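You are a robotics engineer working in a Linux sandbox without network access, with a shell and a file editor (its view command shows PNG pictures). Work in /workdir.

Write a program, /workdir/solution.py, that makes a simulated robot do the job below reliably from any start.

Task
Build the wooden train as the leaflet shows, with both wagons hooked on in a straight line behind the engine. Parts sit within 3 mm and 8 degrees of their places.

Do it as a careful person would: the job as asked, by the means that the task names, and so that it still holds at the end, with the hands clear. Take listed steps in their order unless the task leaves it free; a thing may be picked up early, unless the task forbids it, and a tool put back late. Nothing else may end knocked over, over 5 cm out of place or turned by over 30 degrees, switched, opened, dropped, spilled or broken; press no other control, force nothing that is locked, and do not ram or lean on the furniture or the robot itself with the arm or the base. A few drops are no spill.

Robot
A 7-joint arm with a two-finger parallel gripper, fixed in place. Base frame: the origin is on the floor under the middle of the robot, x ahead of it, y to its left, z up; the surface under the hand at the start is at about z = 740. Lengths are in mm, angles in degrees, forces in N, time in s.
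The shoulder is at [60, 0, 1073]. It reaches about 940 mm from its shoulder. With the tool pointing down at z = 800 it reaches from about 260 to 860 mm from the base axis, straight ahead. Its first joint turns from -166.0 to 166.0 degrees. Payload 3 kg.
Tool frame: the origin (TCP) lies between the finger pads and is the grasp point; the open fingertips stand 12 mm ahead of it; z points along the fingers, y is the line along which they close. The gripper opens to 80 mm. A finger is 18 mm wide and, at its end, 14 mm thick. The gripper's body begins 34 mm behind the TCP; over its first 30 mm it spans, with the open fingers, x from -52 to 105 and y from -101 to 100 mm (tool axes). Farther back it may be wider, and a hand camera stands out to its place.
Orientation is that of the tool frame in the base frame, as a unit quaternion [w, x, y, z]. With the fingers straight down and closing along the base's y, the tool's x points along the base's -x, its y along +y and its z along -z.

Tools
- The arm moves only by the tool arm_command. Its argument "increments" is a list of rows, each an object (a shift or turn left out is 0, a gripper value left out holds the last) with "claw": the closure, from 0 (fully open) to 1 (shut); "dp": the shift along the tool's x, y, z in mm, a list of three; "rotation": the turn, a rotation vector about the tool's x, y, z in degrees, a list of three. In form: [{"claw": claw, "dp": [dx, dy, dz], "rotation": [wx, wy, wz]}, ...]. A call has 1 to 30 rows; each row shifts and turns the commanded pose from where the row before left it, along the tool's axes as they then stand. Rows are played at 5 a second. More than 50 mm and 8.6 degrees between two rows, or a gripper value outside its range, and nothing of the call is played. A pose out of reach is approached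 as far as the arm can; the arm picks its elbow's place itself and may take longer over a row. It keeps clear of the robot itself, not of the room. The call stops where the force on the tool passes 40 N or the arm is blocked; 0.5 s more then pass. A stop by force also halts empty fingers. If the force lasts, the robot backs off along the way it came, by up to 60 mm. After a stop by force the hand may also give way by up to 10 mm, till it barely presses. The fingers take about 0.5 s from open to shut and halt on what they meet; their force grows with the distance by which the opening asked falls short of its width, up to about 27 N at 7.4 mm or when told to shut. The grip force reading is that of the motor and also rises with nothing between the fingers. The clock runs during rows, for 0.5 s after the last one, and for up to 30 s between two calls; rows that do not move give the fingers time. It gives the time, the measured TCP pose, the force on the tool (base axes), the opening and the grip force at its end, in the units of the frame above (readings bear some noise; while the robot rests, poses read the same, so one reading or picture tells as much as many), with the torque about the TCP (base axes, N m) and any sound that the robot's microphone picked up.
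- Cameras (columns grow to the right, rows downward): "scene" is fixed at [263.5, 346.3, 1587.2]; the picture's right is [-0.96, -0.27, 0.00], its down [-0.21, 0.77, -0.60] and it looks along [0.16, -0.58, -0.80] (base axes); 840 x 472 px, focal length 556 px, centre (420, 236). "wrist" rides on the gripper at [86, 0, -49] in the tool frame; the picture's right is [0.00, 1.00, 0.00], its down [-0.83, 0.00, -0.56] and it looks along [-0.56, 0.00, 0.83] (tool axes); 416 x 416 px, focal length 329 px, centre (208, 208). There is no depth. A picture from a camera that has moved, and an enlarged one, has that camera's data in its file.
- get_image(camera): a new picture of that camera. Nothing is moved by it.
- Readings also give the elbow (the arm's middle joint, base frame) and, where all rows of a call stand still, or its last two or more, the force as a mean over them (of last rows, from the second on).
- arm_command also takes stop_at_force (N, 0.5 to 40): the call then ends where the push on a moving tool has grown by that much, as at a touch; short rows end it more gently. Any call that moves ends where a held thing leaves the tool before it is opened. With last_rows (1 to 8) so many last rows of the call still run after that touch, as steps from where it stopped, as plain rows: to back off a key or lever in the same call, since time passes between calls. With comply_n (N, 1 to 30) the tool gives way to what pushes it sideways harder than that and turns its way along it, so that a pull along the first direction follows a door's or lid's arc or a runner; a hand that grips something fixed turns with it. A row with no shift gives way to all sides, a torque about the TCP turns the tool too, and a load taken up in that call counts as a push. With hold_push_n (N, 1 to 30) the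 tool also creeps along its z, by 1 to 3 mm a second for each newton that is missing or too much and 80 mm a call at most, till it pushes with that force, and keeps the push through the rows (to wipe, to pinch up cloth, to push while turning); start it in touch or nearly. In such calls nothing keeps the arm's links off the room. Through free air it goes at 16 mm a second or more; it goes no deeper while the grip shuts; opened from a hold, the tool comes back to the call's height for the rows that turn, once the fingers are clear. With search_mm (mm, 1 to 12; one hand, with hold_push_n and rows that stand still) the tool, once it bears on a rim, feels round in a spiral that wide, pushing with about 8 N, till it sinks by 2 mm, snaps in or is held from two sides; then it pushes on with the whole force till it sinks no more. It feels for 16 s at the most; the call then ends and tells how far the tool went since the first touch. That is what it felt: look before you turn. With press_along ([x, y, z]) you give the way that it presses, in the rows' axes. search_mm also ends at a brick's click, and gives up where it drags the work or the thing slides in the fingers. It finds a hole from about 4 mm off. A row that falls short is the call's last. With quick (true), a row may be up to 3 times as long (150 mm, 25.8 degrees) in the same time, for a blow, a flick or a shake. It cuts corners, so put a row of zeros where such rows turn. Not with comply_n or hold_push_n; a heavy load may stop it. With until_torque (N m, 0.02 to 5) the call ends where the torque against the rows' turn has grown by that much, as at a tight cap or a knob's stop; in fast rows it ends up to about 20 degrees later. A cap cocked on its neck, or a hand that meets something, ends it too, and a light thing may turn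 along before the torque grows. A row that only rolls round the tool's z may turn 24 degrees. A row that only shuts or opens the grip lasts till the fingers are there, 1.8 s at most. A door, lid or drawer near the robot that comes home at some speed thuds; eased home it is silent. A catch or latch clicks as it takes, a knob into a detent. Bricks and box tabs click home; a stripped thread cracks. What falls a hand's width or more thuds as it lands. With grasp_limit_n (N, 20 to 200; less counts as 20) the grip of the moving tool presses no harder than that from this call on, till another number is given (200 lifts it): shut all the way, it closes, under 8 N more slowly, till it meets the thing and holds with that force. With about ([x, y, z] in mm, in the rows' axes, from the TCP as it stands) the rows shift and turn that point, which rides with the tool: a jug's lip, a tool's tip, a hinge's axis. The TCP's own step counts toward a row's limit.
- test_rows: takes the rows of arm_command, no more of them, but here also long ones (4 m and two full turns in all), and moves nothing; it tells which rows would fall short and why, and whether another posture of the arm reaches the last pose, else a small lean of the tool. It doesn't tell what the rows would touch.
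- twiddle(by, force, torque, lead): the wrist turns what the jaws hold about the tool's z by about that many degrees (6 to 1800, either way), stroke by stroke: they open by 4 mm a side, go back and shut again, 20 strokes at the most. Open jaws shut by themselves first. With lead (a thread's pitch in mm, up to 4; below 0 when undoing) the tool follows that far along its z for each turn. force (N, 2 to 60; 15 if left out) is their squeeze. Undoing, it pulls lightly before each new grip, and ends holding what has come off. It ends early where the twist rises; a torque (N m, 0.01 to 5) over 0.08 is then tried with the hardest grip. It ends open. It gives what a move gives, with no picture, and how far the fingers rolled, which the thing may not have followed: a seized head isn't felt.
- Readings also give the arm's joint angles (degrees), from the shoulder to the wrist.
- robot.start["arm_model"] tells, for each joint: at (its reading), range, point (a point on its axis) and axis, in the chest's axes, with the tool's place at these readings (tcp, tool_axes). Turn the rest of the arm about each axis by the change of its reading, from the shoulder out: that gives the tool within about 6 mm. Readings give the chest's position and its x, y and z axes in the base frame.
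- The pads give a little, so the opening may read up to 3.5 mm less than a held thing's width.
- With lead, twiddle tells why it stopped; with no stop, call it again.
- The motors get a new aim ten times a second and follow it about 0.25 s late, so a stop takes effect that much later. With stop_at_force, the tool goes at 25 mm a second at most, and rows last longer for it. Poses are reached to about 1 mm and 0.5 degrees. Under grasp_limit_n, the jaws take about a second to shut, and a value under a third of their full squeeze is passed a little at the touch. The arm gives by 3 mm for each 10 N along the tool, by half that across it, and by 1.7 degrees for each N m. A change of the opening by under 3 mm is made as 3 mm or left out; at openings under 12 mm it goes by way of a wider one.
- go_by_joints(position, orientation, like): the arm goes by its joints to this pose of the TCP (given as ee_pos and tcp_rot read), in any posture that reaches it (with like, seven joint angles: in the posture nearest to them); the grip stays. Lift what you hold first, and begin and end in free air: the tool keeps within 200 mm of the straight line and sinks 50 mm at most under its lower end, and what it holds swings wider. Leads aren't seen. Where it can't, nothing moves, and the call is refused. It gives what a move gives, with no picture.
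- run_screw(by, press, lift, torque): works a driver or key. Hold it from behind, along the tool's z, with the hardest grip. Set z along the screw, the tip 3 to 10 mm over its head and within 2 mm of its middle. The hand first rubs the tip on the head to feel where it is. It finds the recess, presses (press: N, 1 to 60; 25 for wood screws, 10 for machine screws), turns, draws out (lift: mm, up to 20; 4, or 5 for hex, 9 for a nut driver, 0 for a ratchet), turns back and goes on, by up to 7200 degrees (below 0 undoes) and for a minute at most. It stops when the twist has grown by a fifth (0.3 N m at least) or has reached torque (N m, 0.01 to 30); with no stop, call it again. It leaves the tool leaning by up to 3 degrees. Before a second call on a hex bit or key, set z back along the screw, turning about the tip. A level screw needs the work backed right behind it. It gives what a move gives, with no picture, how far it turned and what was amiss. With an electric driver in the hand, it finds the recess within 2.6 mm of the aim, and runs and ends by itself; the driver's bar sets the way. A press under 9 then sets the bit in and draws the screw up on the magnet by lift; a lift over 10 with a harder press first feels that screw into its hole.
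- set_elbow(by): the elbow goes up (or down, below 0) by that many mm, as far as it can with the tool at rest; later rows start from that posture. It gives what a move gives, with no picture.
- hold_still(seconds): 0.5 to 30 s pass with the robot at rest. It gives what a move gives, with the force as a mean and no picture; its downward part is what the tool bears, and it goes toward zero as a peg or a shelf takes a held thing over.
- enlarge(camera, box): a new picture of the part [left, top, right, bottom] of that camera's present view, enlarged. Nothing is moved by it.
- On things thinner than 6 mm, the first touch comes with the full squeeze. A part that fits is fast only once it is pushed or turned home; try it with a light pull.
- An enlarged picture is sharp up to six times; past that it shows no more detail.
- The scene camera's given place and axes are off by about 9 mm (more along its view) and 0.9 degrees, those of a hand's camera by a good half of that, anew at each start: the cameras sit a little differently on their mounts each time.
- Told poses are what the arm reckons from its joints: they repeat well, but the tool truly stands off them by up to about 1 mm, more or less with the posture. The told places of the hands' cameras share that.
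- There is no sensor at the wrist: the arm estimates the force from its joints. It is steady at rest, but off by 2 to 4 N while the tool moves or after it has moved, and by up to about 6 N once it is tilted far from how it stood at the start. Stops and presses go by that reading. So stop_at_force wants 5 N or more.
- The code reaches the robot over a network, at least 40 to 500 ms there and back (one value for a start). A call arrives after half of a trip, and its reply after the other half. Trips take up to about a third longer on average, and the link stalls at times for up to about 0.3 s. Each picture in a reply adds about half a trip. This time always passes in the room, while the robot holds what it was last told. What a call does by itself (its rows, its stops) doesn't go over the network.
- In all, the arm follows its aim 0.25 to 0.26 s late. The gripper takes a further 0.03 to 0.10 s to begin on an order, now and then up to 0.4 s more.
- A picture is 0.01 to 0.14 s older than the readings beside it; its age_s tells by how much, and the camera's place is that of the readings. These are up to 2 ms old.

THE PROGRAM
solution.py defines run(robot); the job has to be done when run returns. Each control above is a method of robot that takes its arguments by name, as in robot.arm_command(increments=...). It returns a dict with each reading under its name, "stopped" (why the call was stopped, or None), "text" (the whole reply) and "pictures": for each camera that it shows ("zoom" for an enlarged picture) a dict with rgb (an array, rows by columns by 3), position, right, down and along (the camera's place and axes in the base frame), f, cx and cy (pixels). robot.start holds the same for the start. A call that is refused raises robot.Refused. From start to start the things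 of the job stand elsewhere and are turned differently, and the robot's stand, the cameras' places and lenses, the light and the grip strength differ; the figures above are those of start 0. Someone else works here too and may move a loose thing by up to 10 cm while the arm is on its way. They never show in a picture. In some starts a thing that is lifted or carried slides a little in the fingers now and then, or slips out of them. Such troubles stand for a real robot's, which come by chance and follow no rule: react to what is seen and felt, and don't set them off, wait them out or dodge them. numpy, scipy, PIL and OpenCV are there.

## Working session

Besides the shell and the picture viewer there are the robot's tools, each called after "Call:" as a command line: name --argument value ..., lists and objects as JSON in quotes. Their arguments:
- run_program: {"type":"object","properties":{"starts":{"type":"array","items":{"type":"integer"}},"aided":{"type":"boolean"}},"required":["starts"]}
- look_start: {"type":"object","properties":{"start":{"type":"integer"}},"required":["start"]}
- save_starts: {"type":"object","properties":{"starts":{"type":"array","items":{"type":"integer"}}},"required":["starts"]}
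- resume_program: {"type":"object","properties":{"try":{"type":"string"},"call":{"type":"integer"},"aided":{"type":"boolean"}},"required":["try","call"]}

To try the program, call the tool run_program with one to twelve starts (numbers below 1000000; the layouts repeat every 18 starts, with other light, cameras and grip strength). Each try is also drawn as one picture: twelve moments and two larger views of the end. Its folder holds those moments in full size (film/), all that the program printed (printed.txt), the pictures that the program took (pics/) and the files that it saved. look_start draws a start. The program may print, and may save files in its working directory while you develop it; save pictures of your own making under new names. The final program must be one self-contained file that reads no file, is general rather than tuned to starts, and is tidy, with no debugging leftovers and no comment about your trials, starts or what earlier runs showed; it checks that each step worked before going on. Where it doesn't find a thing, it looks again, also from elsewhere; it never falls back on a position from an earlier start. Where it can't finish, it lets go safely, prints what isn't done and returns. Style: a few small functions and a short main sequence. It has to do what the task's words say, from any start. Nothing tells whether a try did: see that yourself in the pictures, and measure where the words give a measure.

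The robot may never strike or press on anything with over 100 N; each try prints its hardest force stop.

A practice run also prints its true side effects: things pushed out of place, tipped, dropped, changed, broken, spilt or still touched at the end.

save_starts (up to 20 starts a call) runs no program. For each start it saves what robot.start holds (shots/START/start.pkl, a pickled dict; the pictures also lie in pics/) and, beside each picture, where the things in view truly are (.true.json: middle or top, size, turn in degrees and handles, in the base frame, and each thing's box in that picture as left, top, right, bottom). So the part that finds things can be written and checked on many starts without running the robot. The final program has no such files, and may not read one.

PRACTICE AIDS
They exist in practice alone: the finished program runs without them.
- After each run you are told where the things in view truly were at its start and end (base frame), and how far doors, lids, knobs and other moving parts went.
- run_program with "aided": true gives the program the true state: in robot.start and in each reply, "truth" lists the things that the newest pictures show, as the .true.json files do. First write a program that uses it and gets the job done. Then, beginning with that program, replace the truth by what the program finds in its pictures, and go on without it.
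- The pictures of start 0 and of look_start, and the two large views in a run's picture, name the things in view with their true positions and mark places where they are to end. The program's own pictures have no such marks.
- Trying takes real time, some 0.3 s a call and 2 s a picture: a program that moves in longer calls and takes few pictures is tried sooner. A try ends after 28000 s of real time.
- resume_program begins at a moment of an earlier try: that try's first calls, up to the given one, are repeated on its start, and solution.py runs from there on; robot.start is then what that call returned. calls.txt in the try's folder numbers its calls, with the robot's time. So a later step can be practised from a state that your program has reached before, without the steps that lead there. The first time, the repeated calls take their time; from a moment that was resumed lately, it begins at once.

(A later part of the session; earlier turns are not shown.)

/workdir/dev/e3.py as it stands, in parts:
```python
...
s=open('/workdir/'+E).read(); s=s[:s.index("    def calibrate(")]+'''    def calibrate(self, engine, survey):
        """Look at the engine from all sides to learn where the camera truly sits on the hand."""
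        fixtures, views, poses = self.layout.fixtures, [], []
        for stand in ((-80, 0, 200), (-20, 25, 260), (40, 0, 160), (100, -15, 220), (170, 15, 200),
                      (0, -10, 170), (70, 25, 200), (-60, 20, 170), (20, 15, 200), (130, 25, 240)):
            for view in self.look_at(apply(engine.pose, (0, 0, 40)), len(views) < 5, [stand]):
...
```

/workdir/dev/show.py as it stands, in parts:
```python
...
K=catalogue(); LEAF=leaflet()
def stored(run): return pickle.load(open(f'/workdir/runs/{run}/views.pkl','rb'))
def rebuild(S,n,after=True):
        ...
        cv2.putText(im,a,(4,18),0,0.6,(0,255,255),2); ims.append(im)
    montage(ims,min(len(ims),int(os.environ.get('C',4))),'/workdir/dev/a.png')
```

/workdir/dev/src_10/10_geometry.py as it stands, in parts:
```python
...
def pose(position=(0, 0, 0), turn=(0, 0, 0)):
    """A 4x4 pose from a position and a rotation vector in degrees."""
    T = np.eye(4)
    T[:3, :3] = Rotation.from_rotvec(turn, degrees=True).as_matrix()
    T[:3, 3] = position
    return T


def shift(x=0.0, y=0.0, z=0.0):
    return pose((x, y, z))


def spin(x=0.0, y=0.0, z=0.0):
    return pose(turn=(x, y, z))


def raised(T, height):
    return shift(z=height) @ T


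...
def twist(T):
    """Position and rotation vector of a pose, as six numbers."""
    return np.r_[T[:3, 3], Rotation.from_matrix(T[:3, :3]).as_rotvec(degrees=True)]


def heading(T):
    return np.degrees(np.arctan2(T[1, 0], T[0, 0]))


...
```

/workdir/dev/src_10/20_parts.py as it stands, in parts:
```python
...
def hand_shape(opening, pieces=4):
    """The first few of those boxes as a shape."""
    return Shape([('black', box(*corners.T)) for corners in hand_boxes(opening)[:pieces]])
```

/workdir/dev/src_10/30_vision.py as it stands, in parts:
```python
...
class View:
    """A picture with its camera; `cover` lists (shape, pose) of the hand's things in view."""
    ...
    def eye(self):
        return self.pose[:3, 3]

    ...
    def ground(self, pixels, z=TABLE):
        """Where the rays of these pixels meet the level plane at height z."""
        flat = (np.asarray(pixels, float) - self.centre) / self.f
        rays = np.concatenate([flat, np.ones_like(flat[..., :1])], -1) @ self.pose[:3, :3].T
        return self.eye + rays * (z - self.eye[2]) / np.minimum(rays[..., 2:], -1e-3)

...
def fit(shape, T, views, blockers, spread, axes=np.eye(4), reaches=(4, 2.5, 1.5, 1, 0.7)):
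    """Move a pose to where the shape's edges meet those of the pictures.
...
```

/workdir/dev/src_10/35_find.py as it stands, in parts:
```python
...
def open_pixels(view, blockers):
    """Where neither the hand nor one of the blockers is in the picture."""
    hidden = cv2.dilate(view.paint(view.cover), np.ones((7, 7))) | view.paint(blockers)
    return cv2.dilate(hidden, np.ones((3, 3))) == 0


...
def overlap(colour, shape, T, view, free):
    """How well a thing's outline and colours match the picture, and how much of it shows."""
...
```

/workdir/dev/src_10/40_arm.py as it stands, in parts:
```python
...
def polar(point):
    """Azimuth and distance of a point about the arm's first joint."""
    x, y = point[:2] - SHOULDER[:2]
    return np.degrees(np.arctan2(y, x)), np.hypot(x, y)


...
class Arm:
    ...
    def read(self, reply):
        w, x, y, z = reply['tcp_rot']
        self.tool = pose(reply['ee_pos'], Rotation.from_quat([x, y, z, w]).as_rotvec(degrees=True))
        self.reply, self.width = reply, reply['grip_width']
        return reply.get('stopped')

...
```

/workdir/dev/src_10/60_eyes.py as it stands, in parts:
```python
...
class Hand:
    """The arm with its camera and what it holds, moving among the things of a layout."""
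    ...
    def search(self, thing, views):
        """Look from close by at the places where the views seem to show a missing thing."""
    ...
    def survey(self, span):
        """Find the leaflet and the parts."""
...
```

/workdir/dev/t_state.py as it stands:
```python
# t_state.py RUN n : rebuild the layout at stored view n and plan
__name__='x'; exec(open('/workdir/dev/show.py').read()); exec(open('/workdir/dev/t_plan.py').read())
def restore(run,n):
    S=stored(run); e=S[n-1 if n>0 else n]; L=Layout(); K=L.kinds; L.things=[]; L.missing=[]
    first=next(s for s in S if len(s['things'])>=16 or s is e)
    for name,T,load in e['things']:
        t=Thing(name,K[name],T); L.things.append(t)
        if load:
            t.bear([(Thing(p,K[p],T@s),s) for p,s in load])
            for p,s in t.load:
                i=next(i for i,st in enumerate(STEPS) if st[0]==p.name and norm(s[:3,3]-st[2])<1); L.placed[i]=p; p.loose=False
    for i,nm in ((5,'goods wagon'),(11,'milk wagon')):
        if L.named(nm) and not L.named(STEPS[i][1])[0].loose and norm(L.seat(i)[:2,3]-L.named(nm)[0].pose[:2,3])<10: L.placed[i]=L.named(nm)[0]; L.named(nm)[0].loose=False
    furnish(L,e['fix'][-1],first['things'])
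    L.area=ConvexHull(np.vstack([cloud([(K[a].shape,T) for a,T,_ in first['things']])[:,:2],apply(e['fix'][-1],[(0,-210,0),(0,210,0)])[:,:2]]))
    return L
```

Call:
run_program --starts '[123,124,125,126,127,128]'

```text
start 123: the program ran to its end; ended at 970 s after 559 calls; force stops 0; side effects: none; picture: runs/093_start123/film.png
truly, at the start (base frame, mm): toy engine middle [405.0, 414.0, 787.0], turned -29.0 degrees; red boiler block middle [228.0, 387.0, 760.0], turned 63.0 degrees; black chimney middle [457.0, 564.0, 762.0], turned -165.0 degrees; yellow steam dome middle [248.0, 501.0, 757.0], turned 44.0 degrees; yellow cab block middle [433.0, 218.0, 762.0], turned 97.0 degrees; black cab roof middle [347.0, 334.0, 748.0], turned -93.0 degrees; goods wagon middle [758.0, 166.0, 788.0], turned -67.0 degrees; orange long block middle [587.0, 417.0, 751.0], turned 51.0 degrees; white round block middle [490.0, 14.0, 751.0], turned -149.0 degrees; teal long block middle [540.0, 232.0, 751.0], turned 110.0 degrees; yellow round block middle [425.0, 96.0, 751.0], turned -171.0 degrees; green plank middle [298.0, 253.0, 746.0], turned -48.0 degrees; milk wagon middle [671.0, 46.0, 767.0], turned -41.0 degrees; toy milk churn middle [384.0, 159.0, 763.0], turned -139.0 degrees; toy milk churn middle [616.0, 326.0, 763.0], turned -96.0 degrees; toy milk churn middle [507.0, 157.0, 763.0], turned -146.0 degrees
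truly, at the end (base frame, mm): toy engine middle [407.0, 414.0, 787.0], turned -29.0 degrees; red boiler block middle [377.0, 430.0, 790.0], turned -27.0 degrees; black chimney middle [361.0, 438.0, 818.0], turned -162.0 degrees; yellow steam dome middle [391.0, 423.0, 813.0], turned 15.0 degrees; yellow cab block middle [427.0, 403.0, 792.0], turned 152.0 degrees; black cab roof middle [426.0, 404.0, 821.0], turned -29.0 degrees; goods wagon middle [530.0, 347.0, 788.0], turned -29.0 degrees; toy engine front wheel middle [362.0, 438.0, 757.0], turned to 6.5 degrees (shut 0.0, open 360.0); toy engine rear wheel middle [426.0, 403.0, 757.0], turned to 7.5 degrees (shut 0.0, open 360.0); peg holder middle [329.0, 576.0, 748.0], turned -45.0 degrees; goods wagon front wheel middle [498.0, 365.0, 757.0], turned to -0.3 degrees (shut 0.0, open 360.0); leaflet middle [715.0, 544.0, 873.0], turned -50.0 degrees
truly, parts that move: toy engine front wheel turns from 0 (shut) to 360 (open) degrees: 6.5 at the start, 6.5 to 6.5 on the way, 6.5 at the end; toy engine rear wheel turns from 0 (shut) to 360 (open) degrees: 7.5 at the start, 7.5 to 7.5 on the way, 7.5 at the end; goods wagon front wheel turns from 0 (shut) to 360 (open) degrees: -0.3 at the start, -0.3 to -0.3 on the way, -0.3 at the end
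Trouble: the boiler is not where it was.
The dome leans by 8.3 degrees.
The dome leans by 4.4 degrees.
The chimney leans by 7.6 degrees.
The dome leans by 5.0 degrees.
The chimney leans by 2.5 degrees.
The train is built.

start 124: the program ran to its end; ended at 1015 s after 621 calls; force stops 0; side effects: none; picture: runs/093_start124/film.png
truly, at the start (base frame, mm): toy engine middle [460.0, 377.0, 787.0], turned -51.0 degrees; red boiler block middle [502.0, 555.0, 760.0], turned -113.0 degrees; black chimney middle [310.0, 233.0, 762.0], turned -79.0 degrees; yellow steam dome middle [565.0, 227.0, 757.0], turned 144.0 degrees; yellow cab block middle [571.0, 405.0, 762.0], turned 157.0 degrees; black cab roof middle [411.0, 223.0, 748.0], turned 54.0 degrees; goods wagon middle [877.0, 58.0, 788.0], turned -7.0 degrees; orange long block middle [341.0, 312.0, 751.0], turned -20.0 degrees; white round block middle [504.0, 195.0, 751.0], turned 34.0 degrees; teal long block middle [585.0, 144.0, 751.0], turned 87.0 degrees; yellow round block middle [728.0, 301.0, 751.0], turned -173.0 degrees; green plank middle [176.0, 455.0, 746.0], turned 48.0 degrees; milk wagon middle [699.0, -61.0, 767.0], turned -47.0 degrees; toy milk churn middle [685.0, 96.0, 763.0], turned 66.0 degrees; toy milk churn middle [758.0, 201.0, 763.0], turned -28.0 degrees; toy milk churn middle [645.0, -132.0, 763.0], turned -136.0 degrees
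truly, at the end (base frame, mm): toy engine middle [462.0, 374.0, 787.0], turned -50.0 degrees; red boiler block middle [440.0, 400.0, 790.0], turned -50.0 degrees; black chimney middle [429.0, 412.0, 818.0], turned -72.0 degrees; yellow steam dome middle [451.0, 387.0, 813.0], turned 169.0 degrees; yellow cab block middle [476.0, 357.0, 792.0], turned 129.0 degrees; black cab roof middle [476.0, 357.0, 821.0], turned 130.0 degrees; goods wagon middle [551.0, 267.0, 788.0], turned -50.0 degrees; orange long block middle [540.0, 280.0, 781.0], turned -50.0 degrees; white round block middle [575.0, 238.0, 781.0], turned 105.0 degrees; teal long block middle [563.0, 253.0, 803.0], turned -50.0 degrees; green plank middle [552.0, 266.0, 820.0], turned -50.0 degrees; milk wagon middle [651.0, 148.0, 767.0], turned -49.0 degrees; toy milk churn middle [651.0, 148.0, 793.0], turned 67.0 degrees; toy milk churn middle [626.0, 175.0, 793.0], turned -17.0 degrees; toy milk churn middle [676.0, 120.0, 793.0], turned -110.0 degrees; orange tail lamp middle [701.0, 88.0, 776.0], turned -82.0 degrees
Trouble: the cab does not go into its seat.
The dome leans by 7.8 degrees.
The dome leans by 4.9 degrees.
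The chimney leans by 8.2 degrees.
The dome leans by 4.9 degrees.
The chimney leans by 2.4 degrees.
The train is built.

start 125: the program ran to its end; ended at 991 s after 556 calls; force stops 0; side effects: none; picture: runs/093_start125/film.png
truly, at the start (base frame, mm): toy engine middle [479.0, 431.0, 787.0], turned -50.0 degrees; red boiler block middle [579.0, 611.0, 760.0], turned 23.0 degrees; black chimney middle [521.0, 546.0, 762.0], turned -143.0 degrees; yellow steam dome middle [416.0, 376.0, 757.0], turned 142.0 degrees; yellow cab block middle [257.0, 664.0, 762.0], turned 107.0 degrees; black cab roof middle [289.0, 371.0, 748.0], turned -47.0 degrees; goods wagon middle [917.0, 145.0, 788.0], turned -53.0 degrees; orange long block middle [610.0, 367.0, 751.0], turned 87.0 degrees; white round block middle [414.0, 293.0, 751.0], turned -1.0 degrees; teal long block middle [573.0, 28.0, 751.0], turned -61.0 degrees; yellow round block middle [576.0, 448.0, 751.0], turned 59.0 degrees; green plank middle [313.0, 460.0, 746.0], turned -42.0 degrees; milk wagon middle [699.0, 67.0, 767.0], turned -25.0 degrees; toy milk churn middle [710.0, -88.0, 763.0], turned 75.0 degrees; toy milk churn middle [467.0, 255.0, 763.0], turned 57.0 degrees; toy milk churn middle [727.0, 370.0, 763.0], turned 53.0 degrees
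truly, at the end (base frame, mm): toy engine middle [478.0, 433.0, 787.0], turned -50.0 degrees; red boiler block middle [456.0, 459.0, 790.0], turned 132.0 degrees; black chimney middle [445.0, 471.0, 818.0], turned -155.0 degrees; yellow steam dome middle [467.0, 446.0, 813.0], turned -118.0 degrees; yellow cab block middle [492.0, 416.0, 792.0], turned 130.0 degrees; black cab roof middle [493.0, 416.0, 821.0], turned -50.0 degrees; goods wagon middle [570.0, 327.0, 788.0], turned -49.0 degrees; orange long block middle [558.0, 342.0, 781.0], turned -49.0 degrees; milk wagon middle [671.0, 210.0, 767.0], turned -50.0 degrees; toy engine front wheel middle [445.0, 472.0, 757.0], turned to -6.6 degrees (shut 0.0, open 360.0); toy engine rear wheel middle [492.0, 416.0, 757.0], turned to -4.7 degrees (shut 0.0, open 360.0); peg holder middle [400.0, 576.0, 748.0], turned -45.0 degrees; goods wagon front wheel middle [546.0, 354.0, 757.0], turned to -0.1 degrees (shut 0.0, open 360.0); goods wagon rear wheel middle [594.0, 299.0, 757.0], turned to 5.7 degrees (shut 0.0, open 360.0); milk wagon front wheel middle [648.0, 238.0, 757.0], turned to 6.1 degrees (shut 0.0, open 360.0); leaflet middle [843.0, 481.0, 873.0], turned -42.0 degrees
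truly, parts that move: toy engine front wheel turns from 0 (shut) to 360 (open) degrees: -6.6 at the start, -6.6 to -6.6 on the way, -6.6 at the end; toy engine rear wheel turns from 0 (shut) to 360 (open) degrees: -4.7 at the start, -4.7 to -4.7 on the way, -4.7 at the end; goods wagon front wheel turns from 0 (shut) to 360 (open) degrees: -0.1 at the start, -0.1 to -0.1 on the way, -0.1 at the end; goods wagon rear wheel turns from 0 (shut) to 360 (open) degrees: 5.7 at the start, 5.7 to 5.7 on the way, 5.7 at the end; milk wagon front wheel turns from 0 (shut) to 360 (open) degrees: 6.1 at the start, 6.1 to 6.1 on the way, 6.1 at the end
The dome leans by 8.0 degrees.
The dome leans by 4.7 degrees.
The chimney leans by 8.0 degrees.
The dome leans by 5.1 degrees.
The chimney leans by 2.6 degrees.
The train is built.

start 126: the program ran to its end; ended at 961 s after 560 calls; force stops 0; side effects: none; picture: runs/093_start126/film.png
truly, at the start (base frame, mm): toy engine middle [573.0, -70.0, 787.0], turned -110.0 degrees; red boiler block middle [402.0, -41.0, 760.0], turned 159.0 degrees; black chimney middle [418.0, 35.0, 762.0], turned 144.0 degrees; yellow steam dome middle [385.0, 94.0, 757.0], turned -82.0 degrees; yellow cab block middle [601.0, -205.0, 762.0], turned 5.0 degrees; black cab roof middle [304.0, -184.0, 748.0], turned -26.0 degrees; goods wagon middle [649.0, -582.0, 788.0], turned -110.0 degrees; orange long block middle [679.0, -149.0, 751.0], turned 95.0 degrees; white round block middle [413.0, -223.0, 751.0], turned -83.0 degrees; teal long block middle [498.0, -208.0, 751.0], turned -178.0 degrees; yellow round block middle [424.0, -294.0, 751.0], turned -146.0 degrees; green plank middle [598.0, -325.0, 746.0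], turned 51.0 degrees; milk wagon middle [354.0, -591.0, 767.0], turned -118.0 degrees; toy milk churn middle [449.0, -128.0, 763.0], turned -109.0 degrees; toy milk churn middle [504.0, -470.0, 763.0], turned 18.0 degrees; toy milk churn middle [305.0, -398.0, 763.0], turned 162.0 degrees
truly, at the end (base frame, mm): toy engine middle [575.0, -67.0, 787.0], turned -110.0 degrees; red boiler block middle [586.0, -36.0, 790.0], turned -111.0 degrees; black chimney middle [593.0, -21.0, 818.0], turned 133.0 degrees; yellow steam dome middle [581.0, -51.0, 813.0], turned -101.0 degrees; yellow cab block middle [567.0, -89.0, 792.0], turned 70.0 degrees; black cab roof middle [568.0, -88.0, 821.0], turned 70.0 degrees; goods wagon middle [528.0, -198.0, 788.0], turned -110.0 degrees; orange long block middle [534.0, -182.0, 781.0], turned -110.0 degrees; white round block middle [515.0, -234.0, 781.0], turned -64.0 degrees; teal long block middle [521.0, -216.0, 803.0], turned -110.0 degrees; yellow round block middle [540.0, -163.0, 803.0], turned -123.0 degrees; green plank middle [528.0, -198.0, 820.0], turned 71.0 degrees; milk wagon middle [475.0, -341.0, 767.0], turned -110.0 degrees; toy milk churn middle [462.0, -377.0, 793.0], turned -170.0 degrees; toy milk churn middle [486.0, -307.0, 793.0], turned 26.0 degrees; toy milk churn middle [475.0, -342.0, 793.0], turned -174.0 degrees
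The dome leans by 8.5 degrees.
The dome leans by 3.3 degrees.
The chimney leans by 7.3 degrees.
The dome leans by 3.0 degrees.
The chimney leans by 5.8 degrees.
The train is built.

start 127: the program ran to its end; ended at 1550 s after 850 calls; force stops 1, the hardest at 43 N; side effects: ft churn2 on the floor; picture: runs/093_start127/film.png
truly, at the start (base frame, mm): toy engine middle [564.0, -131.0, 787.0], turned -80.0 degrees; red boiler block middle [585.0, 196.0, 760.0], turned -171.0 degrees; black chimney middle [445.0, -56.0, 762.0], turned 53.0 degrees; yellow steam dome middle [596.0, -280.0, 757.0], turned 13.0 degrees; yellow cab block middle [678.0, -183.0, 762.0], turned 176.0 degrees; black cab roof middle [396.0, 166.0, 748.0], turned 176.0 degrees; goods wagon middle [677.0, -534.0, 788.0], turned -110.0 degrees; orange long block middle [669.0, -24.0, 751.0], turned -9.0 degrees; white round block middle [415.0, -293.0, 751.0], turned -163.0 degrees; teal long block middle [391.0, 15.0, 751.0], turned -89.0 degrees; yellow round block middle [387.0, -413.0, 751.0], turned 122.0 degrees; green plank middle [348.0, -139.0, 746.0], turned -106.0 degrees; milk wagon middle [453.0, -585.0, 767.0], turned -59.0 degrees; toy milk churn middle [512.0, -421.0, 763.0], turned -13.0 degrees; toy milk churn middle [347.0, -288.0, 763.0], turned 157.0 degrees; toy milk churn middle [570.0, -458.0, 763.0], turned 34.0 degrees
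truly, at the end (base frame, mm): toy engine middle [564.0, -138.0, 787.0], turned -80.0 degrees; red boiler block middle [558.0, -105.0, 790.0], turned 100.0 degrees; black chimney middle [557.0, -89.0, 818.0], turned 48.0 degrees; yellow steam dome middle [560.0, -122.0, 813.0], turned 22.0 degrees; yellow cab block middle [567.0, -160.0, 792.0], turned 99.0 degrees; black cab roof middle [567.0, -161.0, 821.0], turned 100.0 degrees; goods wagon middle [585.0, -276.0, 788.0], turned -81.0 degrees; orange long block middle [582.0, -258.0, 781.0], turned 99.0 degrees; white round block middle [591.0, -313.0, 781.0], turned 179.0 degrees; teal long block middle [588.0, -296.0, 803.0], turned -81.0 degrees; green plank middle [585.0, -277.0, 820.0], turned -82.0 degrees; milk wagon middle [455.0, -587.0, 767.0], turned -59.0 degrees; toy milk churn middle [512.0, -421.0, 763.0], turned -13.0 degrees; toy milk churn middle [347.0, -288.0, 763.0], turned 157.0 degrees; orange tail lamp middle [675.0, -335.0, 757.0], turned 140.0 degrees; goods wagon rear wheel middle [591.0, -313.0, 757.0], turned to 18.6 degrees (shut 0.0, open 360.0)
truly, parts that move: goods wagon rear wheel turns from 0 (shut) to 360 (open) degrees: 18.6 at the start, 18.6 to 18.6 on the way, 18.6 at the end
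Trouble: the cab has moved.
Trouble: something is in the way.
Trouble: the arm stopped: stopped in row 3: the force on the tool passed its limit at 43 N (the readings are from after the stop); the commanded pose is now the measured one.
Trouble: the arm stopped: stopped in row 6: the held thing left the tool; the commanded pose is now the measured one.
Trouble: the churn is not in its seat.
Trouble: cannot find: churn.
Trouble: cannot find: churn.
Trouble: cannot find: churn.
Trouble: cannot find: churn.
Trouble: cannot find: churn.
Trouble: cannot find: churn.
Not done: milk wagon, churn, churn, churn, lamp.

start 128: the program ran to its end; ended at 933 s after 555 calls; force stops 0; side effects: none; picture: runs/093_start128/film.png
truly, at the start (base frame, mm): toy engine middle [491.0, 361.0, 787.0], turned -55.0 degrees; red boiler block middle [527.0, 485.0, 760.0], turned 176.0 degrees; black chimney middle [450.0, 596.0, 762.0], turned 71.0 degrees; yellow steam dome middle [279.0, 499.0, 757.0], turned -47.0 degrees; yellow cab block middle [215.0, 516.0, 762.0], turned 112.0 degrees; black cab roof middle [201.0, 316.0, 748.0], turned -25.0 degrees; goods wagon middle [866.0, 153.0, 788.0], turned -47.0 degrees; orange long block middle [398.0, 466.0, 751.0], turned 12.0 degrees; white round block middle [434.0, 81.0, 751.0], turned 116.0 degrees; teal long block middle [687.0, 268.0, 751.0], turned 91.0 degrees; yellow round block middle [604.0, 396.0, 751.0], turned -110.0 degrees; green plank middle [350.0, 322.0, 746.0], turned 121.0 degrees; milk wagon middle [684.0, -83.0, 767.0], turned -35.0 degrees; toy milk churn middle [448.0, 249.0, 763.0], turned 178.0 degrees; toy milk churn middle [597.0, 185.0, 763.0], turned -153.0 degrees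; toy milk churn middle [624.0, 79.0, 763.0], turned 65.0 degrees
truly, at the end (base frame, mm): toy engine middle [490.0, 364.0, 787.0], turned -54.0 degrees; red boiler block middle [470.0, 391.0, 790.0], turned -54.0 degrees; black chimney middle [460.0, 404.0, 818.0], turned 63.0 degrees; yellow steam dome middle [480.0, 377.0, 813.0], turned -69.0 degrees; yellow cab block middle [503.0, 346.0, 792.0], turned 126.0 degrees; black cab roof middle [504.0, 345.0, 821.0], turned -54.0 degrees; goods wagon middle [571.0, 251.0, 788.0], turned -55.0 degrees; orange long block middle [561.0, 266.0, 781.0], turned -55.0 degrees; white round block middle [592.0, 221.0, 781.0], turned 121.0 degrees; teal long block middle [582.0, 235.0, 803.0], turned 125.0 degrees; green plank middle [572.0, 251.0, 820.0], turned 125.0 degrees; milk wagon middle [657.0, 124.0, 767.0], turned -56.0 degrees; toy milk churn middle [678.0, 93.0, 793.0], turned 119.0 degrees; toy milk churn middle [637.0, 155.0, 793.0], turned -146.0 degrees; toy milk churn middle [657.0, 123.0, 793.0], turned 72.0 degrees; orange tail lamp middle [700.0, 60.0, 776.0], turned -169.0 degrees
Trouble: the orange block is not where it was.
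The dome leans by 7.6 degrees.
The dome leans by 4.6 degrees.
The chimney leans by 7.9 degrees.
The dome leans by 5.0 degrees.
The chimney leans by 2.4 degrees.
The train is built.
```

```bash
cd /workdir; R=runs/093_start127; head -3 $R/calls.txt; grep -n -i "stop" $R/calls.txt | head; ls $R/film; ls $R/pics | head -4; ls $R/pics/*.png | wc -l; cat $R/pics/$(ls $R/pics | grep json | sed -n 100p) | head -c 700
```

```text
1 3.2 s go_by_joints
2 3.4 s get_image
3 5.7 s go_by_joints
00_0s.png
01_47s.png
02_96s.png
03_182s.png
04_268s.png
05_384s.png
06_489s.png
07_676s.png
08_924s.png
09_1140s.png
10_1337s.png
11_1550s.png
000_scene.json
000_scene.png
000_wrist.json
000_wrist.png
371
{"position": [426.9, -340.4, 890.2], "right": [0.8759, -0.4825, -0.0001], "down": [-0.3982, -0.7229, 0.5648], "along": [-0.2725, -0.4946, -0.8253], "f": 328.6, "cx": 208.0, "cy": 208.0, "age_s": 0.04}
```

View /workdir/runs/093_start127/film.png

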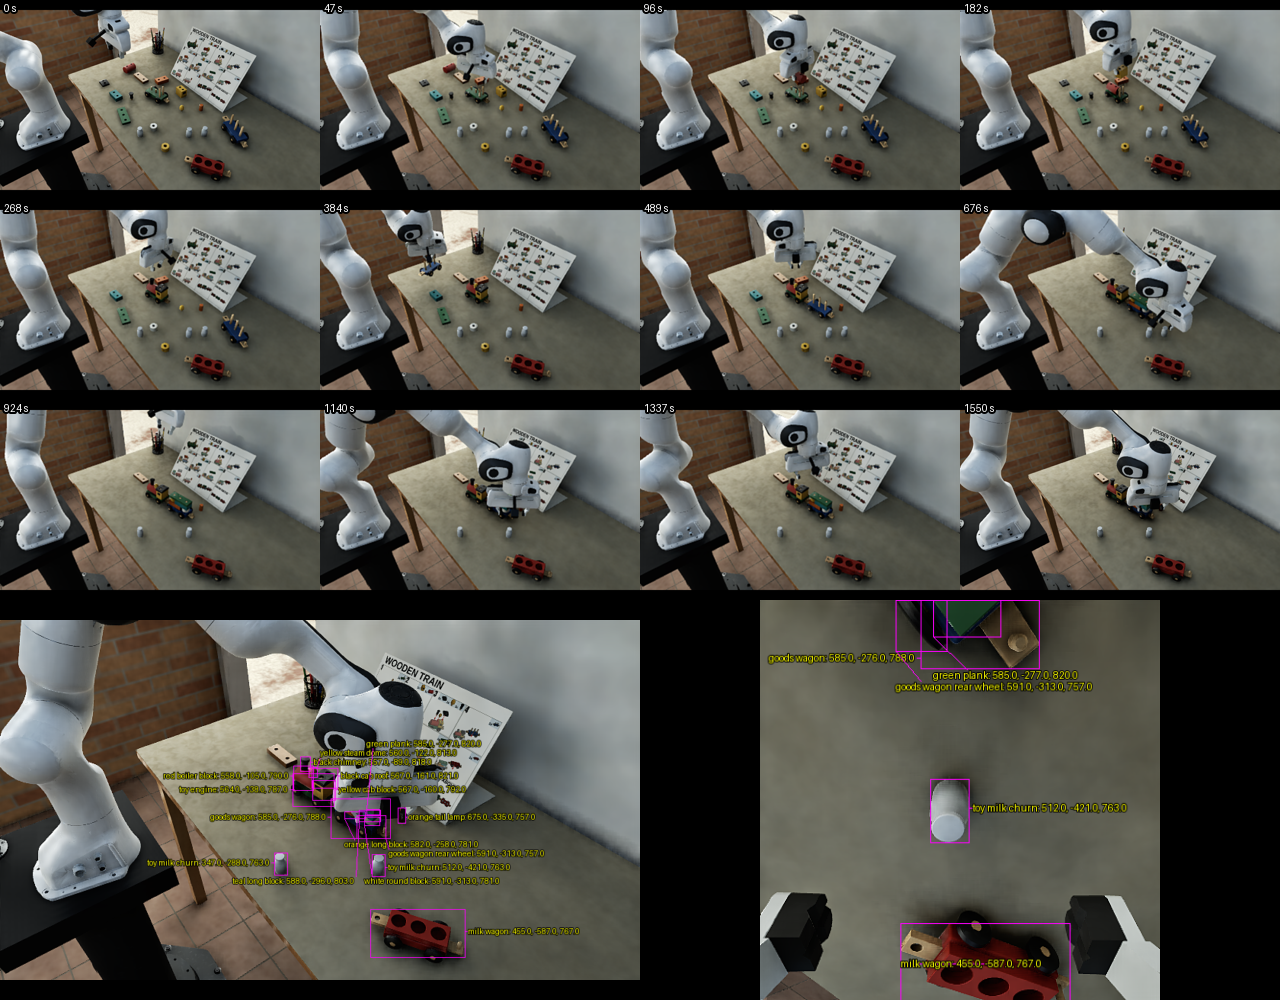

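```bash
cd /workdir; cat > dev/p.py <<'E'
# p.py RUN t0 t1 [show i,j,..] : pictures of a final-build run between two robot times
import sys,glob,json,os,cv2,numpy as np
R='/workdir/runs/'+sys.argv[1]; t0,t1=map(float,sys.argv[2:4])
calls=[l.split() for l in open(R+'/calls.txt')]
shots=[c for c in calls if c[3] in('get_image','enlarge')]
files=sorted(glob.glob(R+'/pics/*.png'),key=lambda f:int(os.path.basename(f).split('_')[0]))[2:]
print(len(shots),len(files)); ims=[]
want=list(map(int,sys.argv[4].split(','))) if len(sys.argv)>4 else []
for i,(c,f) in enumerate(zip(shots,files)):
    if t0<=float(c[1])<=t1 and not want:
        j=json.load(open(f[:-3]+'json')); print(f"{i}:c{c[0]} t{float(c[1]):.0f} {[round(x) for x in j['position']]}",end='; ')
    if i in want:
        im=cv2.resize(cv2.imread(f),(416,416)); cv2.putText(im,f'{i} t{c[1]}',(4,18),0,0.6,(0,255,255),2); ims.append(im)
if ims:
    ims+=[np.zeros_like(ims[0])]*(-len(ims)%4); cv2.imwrite('/workdir/dev/a.png',np.vstack([np.hstack(ims[i:i+4]) for i in range(0,len(ims),4)]))
E
python3 dev/p.py 093_start127 300 730; ls runs/093_start127/pics | sed -n 5,14p
```

```text
369 369
56:c143 t302 [593, -367, 860]; 57:c145 t306 [573, -204, 955]; 58:c147 t308 [572, -207, 892]; 59:c149 t310 [574, -204, 889]; 60:c152 t316 [566, -206, 870]; 61:c155 t319 [565, -205, 936]; 62:c158 t326 [443, -140, 963]; 63:c160 t333 [677, -102, 964]; 64:c163 t344 [621, -20, 964]; 65:c166 t358 [638, -452, 934]; 66:c168 t360 [638, -448, 880]; 67:c172 t367 [637, -447, 875]; 68:c175 t384 [412, 71, 924]; 69:c177 t392 [412, 71, 884]; 70:c179 t401 [412, 72, 857]; 71:c182 t410 [412, 71, 937]; 72:c186 t415 [414, 81, 953]; 73:c188 t417 [415, 80, 899]; 74:c192 t424 [414, 80, 895]; 75:c194 t436 [498, -114, 979]; 76:c196 t446 [514, -222, 869]; 77:c198 t456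 [516, -222, 849]; 78:c201 t465 [515, -222, 918]; 79:c204 t470 [445, -138, 964]; 80:c206 t477 [678, -101, 964]; 81:c209 t489 [622, -17, 963]; 82:c212 t503 [585, -13, 890]; 83:c214 t505 [583, -10, 836]; 84:c218 t511 [583, -9, 859]; 85:c220 t517 [596, -339, 971]; 86:c222 t519 [597, -340, 905]; 87:c224 t525 [597, -341, 844]; 88:c227 t528 [597, -341, 954]; 89:c231 t536 [456, -369, 890]; 90:c233 t538 [456, -370, 836]; 91:c235 t539 [454, -372, 836]; 92:c239 t544 [452, -372, 860]; 93:c241 t548 [605, -396, 972]; 94:c243 t550 [605, -396, 907]; 95:c245 t556 [606, -396, 845]; 96:c248 t560 [605, -396, 953]; 97:c253 t573 [427, -340, 890]; 98:c255 t575 [429, -338, 836]; 99:c259 t581 [432, -339, 859]; 100:c261 t585 [589, -152, 973]; 101:c263 t588 [590, -151, 907]; 102:c265 t592 [589, -151, 867]; 103:c268 t595 [589, -150, 956]; 104:c273 t607 [392, -72, 890]; 105:c275 t609 [391, -72, 835]; 106:c279 t615 [391, -72, 859]; 107:c281 t620 [601, -377, 972]; 108:c283 t623 [602, -379, 912]; 109:c285 t627 [602, -380, 872]; 110:c288 t630 [602, -379, 958]; 111:c292 t641 [363, -82, 880]; 112:c294 t643 [366, -82, 824]; 113:c298 t648 [365, -81, 848]; 114:c301 t653 [477, -101, 962]; 115:c303 t656 [576, -217, 894]; 116:c305 t659 [577, -218, 877]; 117:c308 t662 [576, -218, 944]; 118:c312 t672 [485, -460, 915]; 119:c314 t674 [483, -462, 861]; 120:c316 t676 [483, -464, 862]; 121:c320 t682 [483, -467, 862]; 122:c322 t685 [378, -357, 912]; 123:c325 t692 [370, -450, 1170]; 124:c327 t696 [558, -454, 1169]; 125:c329 t703 [326, -331, 1169]; 126:c331 t709 [286, -328, 846]; 127:c333 t710 [286, -332, 818]; 128:c338 t720 [256, -465, 1170]; 129:c344 t728 [318, -420, 1061]; 002_wrist.json
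002_wrist.png
005_wrist.json
005_wrist.png
007_wrist.json
007_wrist.png
009_wrist.json
009_wrist.png
012_wrist.json
012_wrist.png
```

```bash
cd /workdir; python3 dev/p.py 093_start127 0 0 118,119,120,121,122,123,124,125,126,127,128,129; sed -n 309,345p runs/093_start127/calls.txt | tr '\n' ';'
```

```text
369 369
309 667.0 s arm_command;310 671.1 s arm_command;311 672.2 s go_by_joints;312 672.3 s get_image;313 674.1 s arm_command;314 674.3 s get_image;315 675.5 s arm_command;316 675.7 s get_image;317 679.5 s arm_command;318 680.5 s arm_command;319 682.2 s arm_command;320 682.3 s get_image;321 685.3 s arm_command;322 685.4 s get_image;323 687.0 s arm_command;324 691.5 s arm_command;325 691.6 s get_image;326 696.0 s arm_command;327 696.2 s get_image;328 702.5 s arm_command;329 702.7 s get_image;330 708.7 s arm_command;331 708.9 s get_image;332 710.2 s arm_command;333 710.4 s get_image;334 711.9 s arm_command;335 714.0 s arm_command;336 717.8 s arm_command;337 719.4 s go_by_joints;338 719.5 s get_image;339 721.5 s arm_command;340 722.6 s arm_command;341 724.0 s arm_command;342 727.2 s arm_command;343 728.2 s go_by_joints;344 728.4 s get_image;345 732.2 s arm_command;
```

View /workdir/dev/a.png

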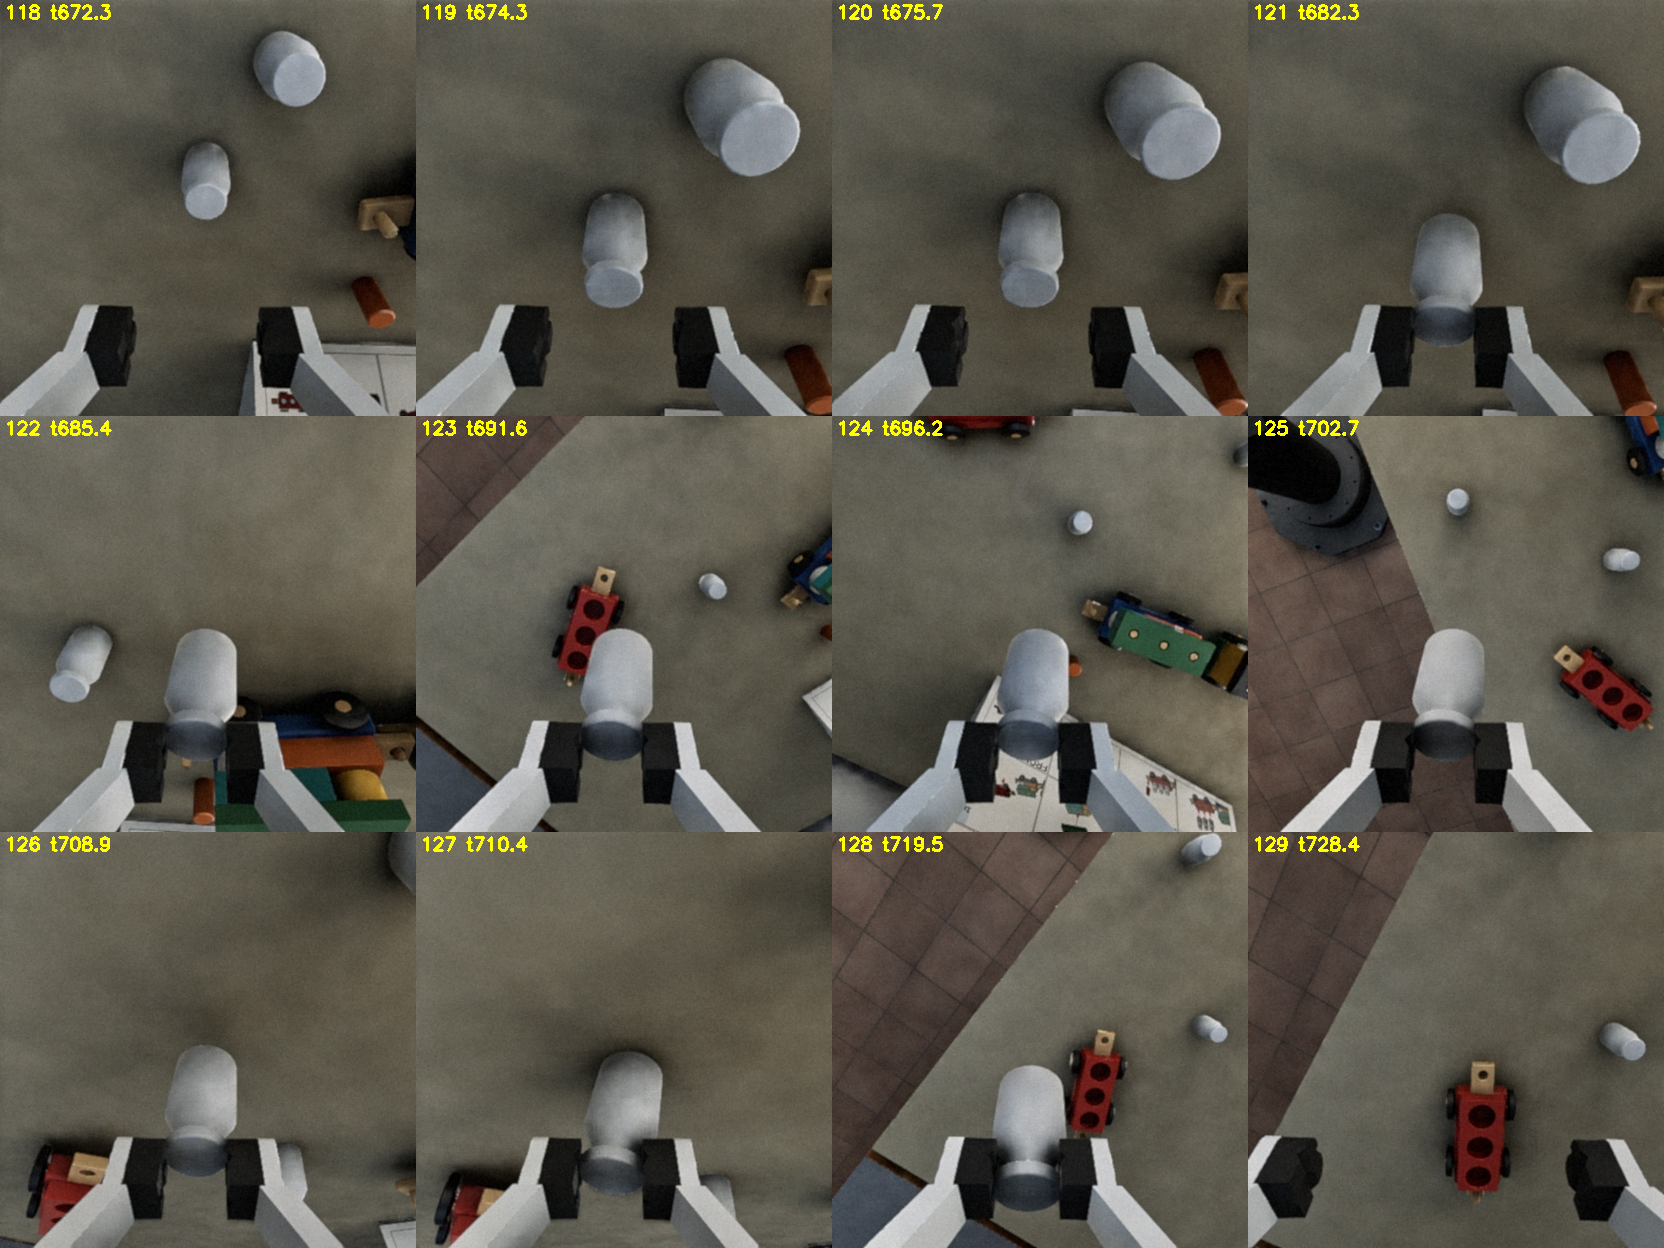

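```bash
cd /workdir; cat > dev/replay.py <<'E'
# helpers to replay the survey of a final-build run from its pictures
import sys; A=sys.argv[1:]; sys.argv=sys.argv[:1]
exec(open('/workdir/dev/t_state.py').read())
def pics(run):
    out=[]
    for f in sorted(glob.glob(f'/workdir/runs/{run}/pics/*.png'),key=lambda f:(int(os.path.basename(f).split('_')[0]),f)):
        j=json.load(open(f[:-3]+'json')); out.append(dict({k:np.array(v) if isinstance(v,list) else v for k,v in j.items()},rgb=cv2.imread(f)[...,::-1]))
    return out
def surveyed(run,mount):
    P=pics(run); h=Hand.__new__(Hand); h.sample=P[1]; h.mount=mount; h.correction,h.tint=np.eye(4),None; h.held,h.anchor,h.unsure=None,None,False
    ov=View(P[0]); h.middle=polar(ov.ground(ov.centre))[0]; it=iter(P[2:])
    class FA:
        aim=tool=View(P[1]).told@inv(mount); width=opening=80.; adrift=False; reply={'joint angles':[0]*7}
        def follow(s,poses,*a,**k): s.aim=s.tool=poses[-1]
        def jump(s,T): s.aim=s.tool=T
        def picture(s): return next(it)
    h.arm=FA(); h.survey(45); return h,P[2:]
E
cat > /tmp/t12.py <<'E'
exec(open('/workdir/dev/replay.py').read())
h,P=surveyed('093_start127',stored('089_start109')[0]['mount'])
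print(twist(h.correction).round(2)); pickle.dump((h.correction,h.tint,h.mount),open('/tmp/c127.pkl','wb'))
E
timeout 500 python3 /tmp/t12.py
cat > /tmp/t13.py <<'E'
exec(open('/workdir/dev/replay.py').read())
D,tint,mount=pickle.load(open('/tmp/c127.pkl','rb')); P=pics('093_start127')[2:]; shape=K['churn'].shape
def mk(i,w):
    v=View(P[i],D,tint=tint); v.tool=v.told@inv(mount); v.cover=[(hand_shape(w),v.tool)]; return v
v=mk(120,39); T,s,_=fit(shape,pose((570,-458,740)),[v],[],(3,3,0.5,0.1,0.1,3),reaches=(5,4,2.5,1.5,1,0.7)); print(T[:3,3].round(1),s)
anchor=inv(raised(mk(121,22).tool,-45))@T; print(twist(inv(anchor)).round(1))
for i in (121,122,123,126,128):
    view=mk(i,22); axes = spin(z=heading(spin(z=-90) @ view.tool @ spin(z=90)))
    def attempt(x, z, tilt, spread):
        start = view.tool @ spin(y=tilt) @ anchor
        T, support, sh = fit(shape, shift(*axes[:3, :3] @ (x, 0, z)) @ start, [view], [], spread, axes, (4, 3, 2, 1.5, 1, 0.7, 0.7))
        return round(float(support),2), (x,z,tilt), twist(inv(anchor)@inv(view.tool)@T).round().tolist(), round(overlap('white',shape,T,view,open_pixels(view,[]))[0],2)
    print(i,'plain',attempt(0,0,0,(0.1, 1, 0.5, 0.3, 0.3, 1)))
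    print('  near',sorted([attempt(*s,(0.3,1,3,0.5,4,1)) for s in product((0,6,-6),(0,-6,-12),(0,10,-10))],reverse=True)[:2])
    print('  far',sorted([attempt(*s,(0.3,1,3,0.5,4,1)) for s in product((0,6,-6),(-18,-24,-30),(0,10,-10))],reverse=True)[:2])
E
timeout 300 python3 /tmp/t13.py
```

```text
[ 4.4   1.05 -7.95  0.17 -0.3  -0.01]
[ 568.4 -457.8  741.2] 0.8571428571428571
[  -0.5   -0.4   26.6   12.2 -179.4   -0.4]
121 plain (0.13, (0, 0, 0), [0.0, -0.0, -1.0, 0.0, 0.0, 0.0], np.float64(0.37))
  near [(0.35, (0, -12, -10), [1.0, 0.0, -14.0, -0.0, -1.0, -0.0], np.float64(0.55)), (0.34, (0, -12, 0), [-1.0, -0.0, -13.0, -1.0, 3.0, 0.0], np.float64(0.55))]
  far [(0.81, (0, -30, 0), [-0.0, 0.0, -29.0, 1.0, -1.0, -0.0], np.float64(0.93)), (0.81, (0, -30, -10), [0.0, 0.0, -29.0, 1.0, -0.0, 0.0], np.float64(0.93))]
122 plain (0.17, (0, 0, 0), [-0.0, 0.0, 1.0, 0.0, 0.0, -0.0], np.float64(0.4))
  near [(0.6, (6, 0, 10), [-4.0, 0.0, 1.0, -2.0, 24.0, -0.0], np.float64(0.39)), (0.36, (0, -12, 0), [-2.0, 1.0, -13.0, 0.0, 5.0, -0.0], np.float64(0.52))]
  far [(0.7, (0, -30, 0), [-0.0, 2.0, -29.0, 2.0, -0.0, -0.0], np.float64(0.9)), (0.64, (-6, -24, -10), [-2.0, 2.0, -25.0, 2.0, -8.0, 1.0], np.float64(0.89))]
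123 plain (0.09, (0, 0, 0), [-0.0, 0.0, -0.0, -0.0, 0.0, 0.0], np.float64(0.31))
  near [(0.35, (-6, -12, -10), [-1.0, 1.0, -16.0, 1.0, -2.0, -0.0], np.float64(0.57)), (0.29, (-6, -12, 0), [-4.0, 1.0, -14.0, -0.0, 3.0, -0.0], np.float64(0.55))]
  far [(0.68, (-6, -30, 0), [0.0, 2.0, -31.0, 2.0, 3.0, -1.0], np.float64(0.86)), (0.58, (-6, -30, 10), [-2.0, 2.0, -29.0, 1.0, 7.0, -2.0], np.float64(0.83))]
126 plain (0.11, (0, 0, 0), [-0.0, 1.0, -0.0, -0.0, 0.0, -0.0], np.float64(0.35))
  near [(0.28, (6, -12, 10), [-0.0, 1.0, -14.0, -0.0, 6.0, 0.0], np.float64(0.51)), (0.28, (0, -12, -10), [1.0, 1.0, -12.0, 2.0, -8.0, 1.0], np.float64(0.53))]
  far [(0.78, (6, -30, 0), [-0.0, 2.0, -29.0, 3.0, -1.0, 1.0], np.float64(0.91)), (0.78, (6, -30, -10), [-0.0, 2.0, -29.0, 3.0, -1.0, 2.0], np.float64(0.92))]
128 plain (0.26, (0, 0, 0), [0.0, 0.0, -1.0, -0.0, -0.0, 0.0], np.float64(0.49))
  near [(0.64, (-6, -12, -10), [-0.0, -0.0, -15.0, 1.0, -3.0, 0.0], np.float64(0.75)), (0.53, (-6, -12, 0), [-1.0, -0.0, -14.0, 0.0, -2.0, 0.0], np.float64(0.73))]
  far [(0.74, (0, -24, 10), [3.0, 0.0, -21.0, -0.0, 5.0, -0.0], np.float64(0.8)), (0.73, (0, -24, 0), [3.0, 0.0, -21.0, -0.0, 2.0, -0.0], np.float64(0.8))]
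```

```bash
cd /workdir; python3 - <<'E'
import glob,re,collections
C=collections.defaultdict(list)
for f in sorted(glob.glob('runs/08[3-9]_*/log.txt')+glob.glob('runs/091_*/log.txt')):
    part=None; w0=None; worst=0; rec=None
    for l in open(f):
        if ' MOVE ' in l:
            if rec: C[part].append(rec)
            part=l.split()[4]; w0=None; rec=None
        m=re.search(r'jaws 0 ([\d.]+)',l)
        if m: w0=float(m[1])
        m=re.search(r'hold v(\d+).* w ([\d.]+)',l)
        if m and w0:
            d=round(float(m[2])-w0,1)
            if rec is None or abs(d)>abs(rec[0]): rec=(d,f[5:17],m[1],'SLID' in l)
for p,r in C.items(): print(p,len(r),[x for x in sorted(r) if abs(x[0])>0.7][:6])
E
```

```text
boiler 36 []
cab 29 []
roof 28 []
chimney 42 []
dome 40 []
teal 34 []
goods 28 [(-1.0, '089_start105', '83', False)]
orange 45 []
white 33 [(-1.2, '088_start100', '94', True)]
yellow 33 []
plank 28 []
milk 28 []
churn 111 [(-0.8, '085_start97/', '204', True), (-0.8, '085_start97/', '249', True)]
lamp 19 [(-0.9, '084_start90/', '85', True)]
engine 4 []
```

```bash
cd /workdir; grep -n "^def overlap" -A22 src/3*.py; grep -n "^def open_pixels" -A10 src/3*.py; cat > /tmp/t14.py <<'E'
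import sys,re; sys.argv=sys.argv[:1]
exec(open('/workdir/dev/t_state.py').read())
out=[]
for f in sorted(glob.glob('runs/08[3-9]_*/log.txt')+glob.glob('runs/091_*/log.txt')):
    run=f.split('/')[1]; ns=[int(m[1]) for l in open(f) for m in [re.search(r'hold v(\d+).*SLID',l)] if m]
    if not ns: continue
    S=stored(run)
    for n in ns:
        v,B,H,e=rebuild(S,n)
        if S[min(n,len(S)-1)]['held']!=e['held']: continue
        out.append((round(float(overlap(K[e['held']].colour,*H,v,open_pixels(v,[]))[0]),2),e['held'],run[-6:],n))
print(len(out),sorted(out)[:16])
E
timeout 500 python3 /tmp/t14.py
```

```text
src/35_find.py:24:def overlap(colour, shape, T, view, free):
src/35_find.py-25-    """How well a thing's outline and colours match the picture, and how much of it shows."""
src/35_find.py-26-    corner, size = window(view, shape, T, 5)
src/35_find.py-27-    if np.any(corner > view.size) or np.any(corner + size < 0):
src/35_find.py-28-        return 0.0, 0.0
src/35_find.py-29-    painted, free = view.paint([(shape, T)], (size, size), corner), crop(free, corner, size) > 0
src/35_find.py-30-    own = crop(view.colours[COLOURS.index(colour)], corner, size)
src/35_find.py-31-    depth = cv2.distanceTransform(np.uint8(painted == 0), cv2.DIST_L2, 3)
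src/35_find.py-32-    halo = (depth > 2) & (depth < 3 + 0.3 * np.count_nonzero(painted) ** 0.5) & free
src/35_find.py-33-    hits, area = 0.0, 0
src/35_find.py-34-    for number in np.setdiff1d(painted, (0, UNKNOWN)):
src/35_find.py-35-        patch = (painted == number) & free
src/35_find.py-36-        hits += crop(view.colours[number], corner, size)[patch].sum()
src/35_find.py-37-        area += patch.sum()
src/35_find.py-38-    shows = np.count_nonzero(painted[free]) / max(np.count_nonzero(painted), 1)
src/35_find.py-39-    return hits / max(area + own[halo].sum(), 1), shows
src/35_find.py-40-
src/35_find.py-41-
src/35_find.py-42-def presence(part, T, views, blockers, spread=(2, 2, 2, 6, 6, 1)):
src/35_find.py-43-    """How well a part's colour and edges show near a pose (0 to 1; None if hidden), and where."""
src/35_find.py-44-    shape, scores = part.shape, []
src/35_find.py-45-    views = [view for view in views if in_sight(shape.skin, shape, T, view, blockers)[1] > 0.2]
src/35_find.py-46-    T = fit(shape, T, views, blockers, spread, reaches=(4, 3, 2, 1.5, 1.2, 1))[0]
src/35_find.py:5:def open_pixels(view, blockers):
src/35_find.py-6-    """Where neither the hand nor one of the blockers is in the picture."""
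src/35_find.py-7-    hidden = cv2.dilate(view.paint(view.cover), np.ones((7, 7))) | view.paint(blockers)
src/35_find.py-8-    return cv2.dilate(hidden, np.ones((3, 3))) == 0
src/35_find.py-9-
src/35_find.py-10-
src/35_find.py-11-def window(view, shape, T, spare):
src/35_find.py-12-    """Corner and size of a square of the picture round a thing, with `spare` mm to each side."""
src/35_find.py-13-    middle = apply(T, shape.centre)
src/35_find.py-14-    half = int(min(1.2 * (shape.radius + spare) * view.scale(middle), view.size.max())) + 4
src/35_find.py-15-    return view.project(middle).round().astype(int) - half, 2 * half
85 [(0.0, 'churn', 'tart97', 179), (0.0, 'churn', 'tart97', 211), (0.48, 'churn', 'tart96', 282), (0.54, 'churn', 'tart97', 203), (0.59, 'churn', 'art114', 163), (0.59, 'lamp', 'tart90', 180), (0.6, 'churn', 'tart97', 204), (0.6, 'plank', 'art109', 177), (0.61, 'yellow ring', 'art114', 112), (0.64, 'churn', 'tart97', 250), (0.64, 'white ring', 'art114', 104), (0.69, 'lamp', 'art108', 191), (0.7, 'churn', 'tart97', 249), (0.73, 'white ring', 'art109', 155), (0.74, 'yellow ring', 'art100', 102), (0.75, 'churn', 'art108', 166)]
```

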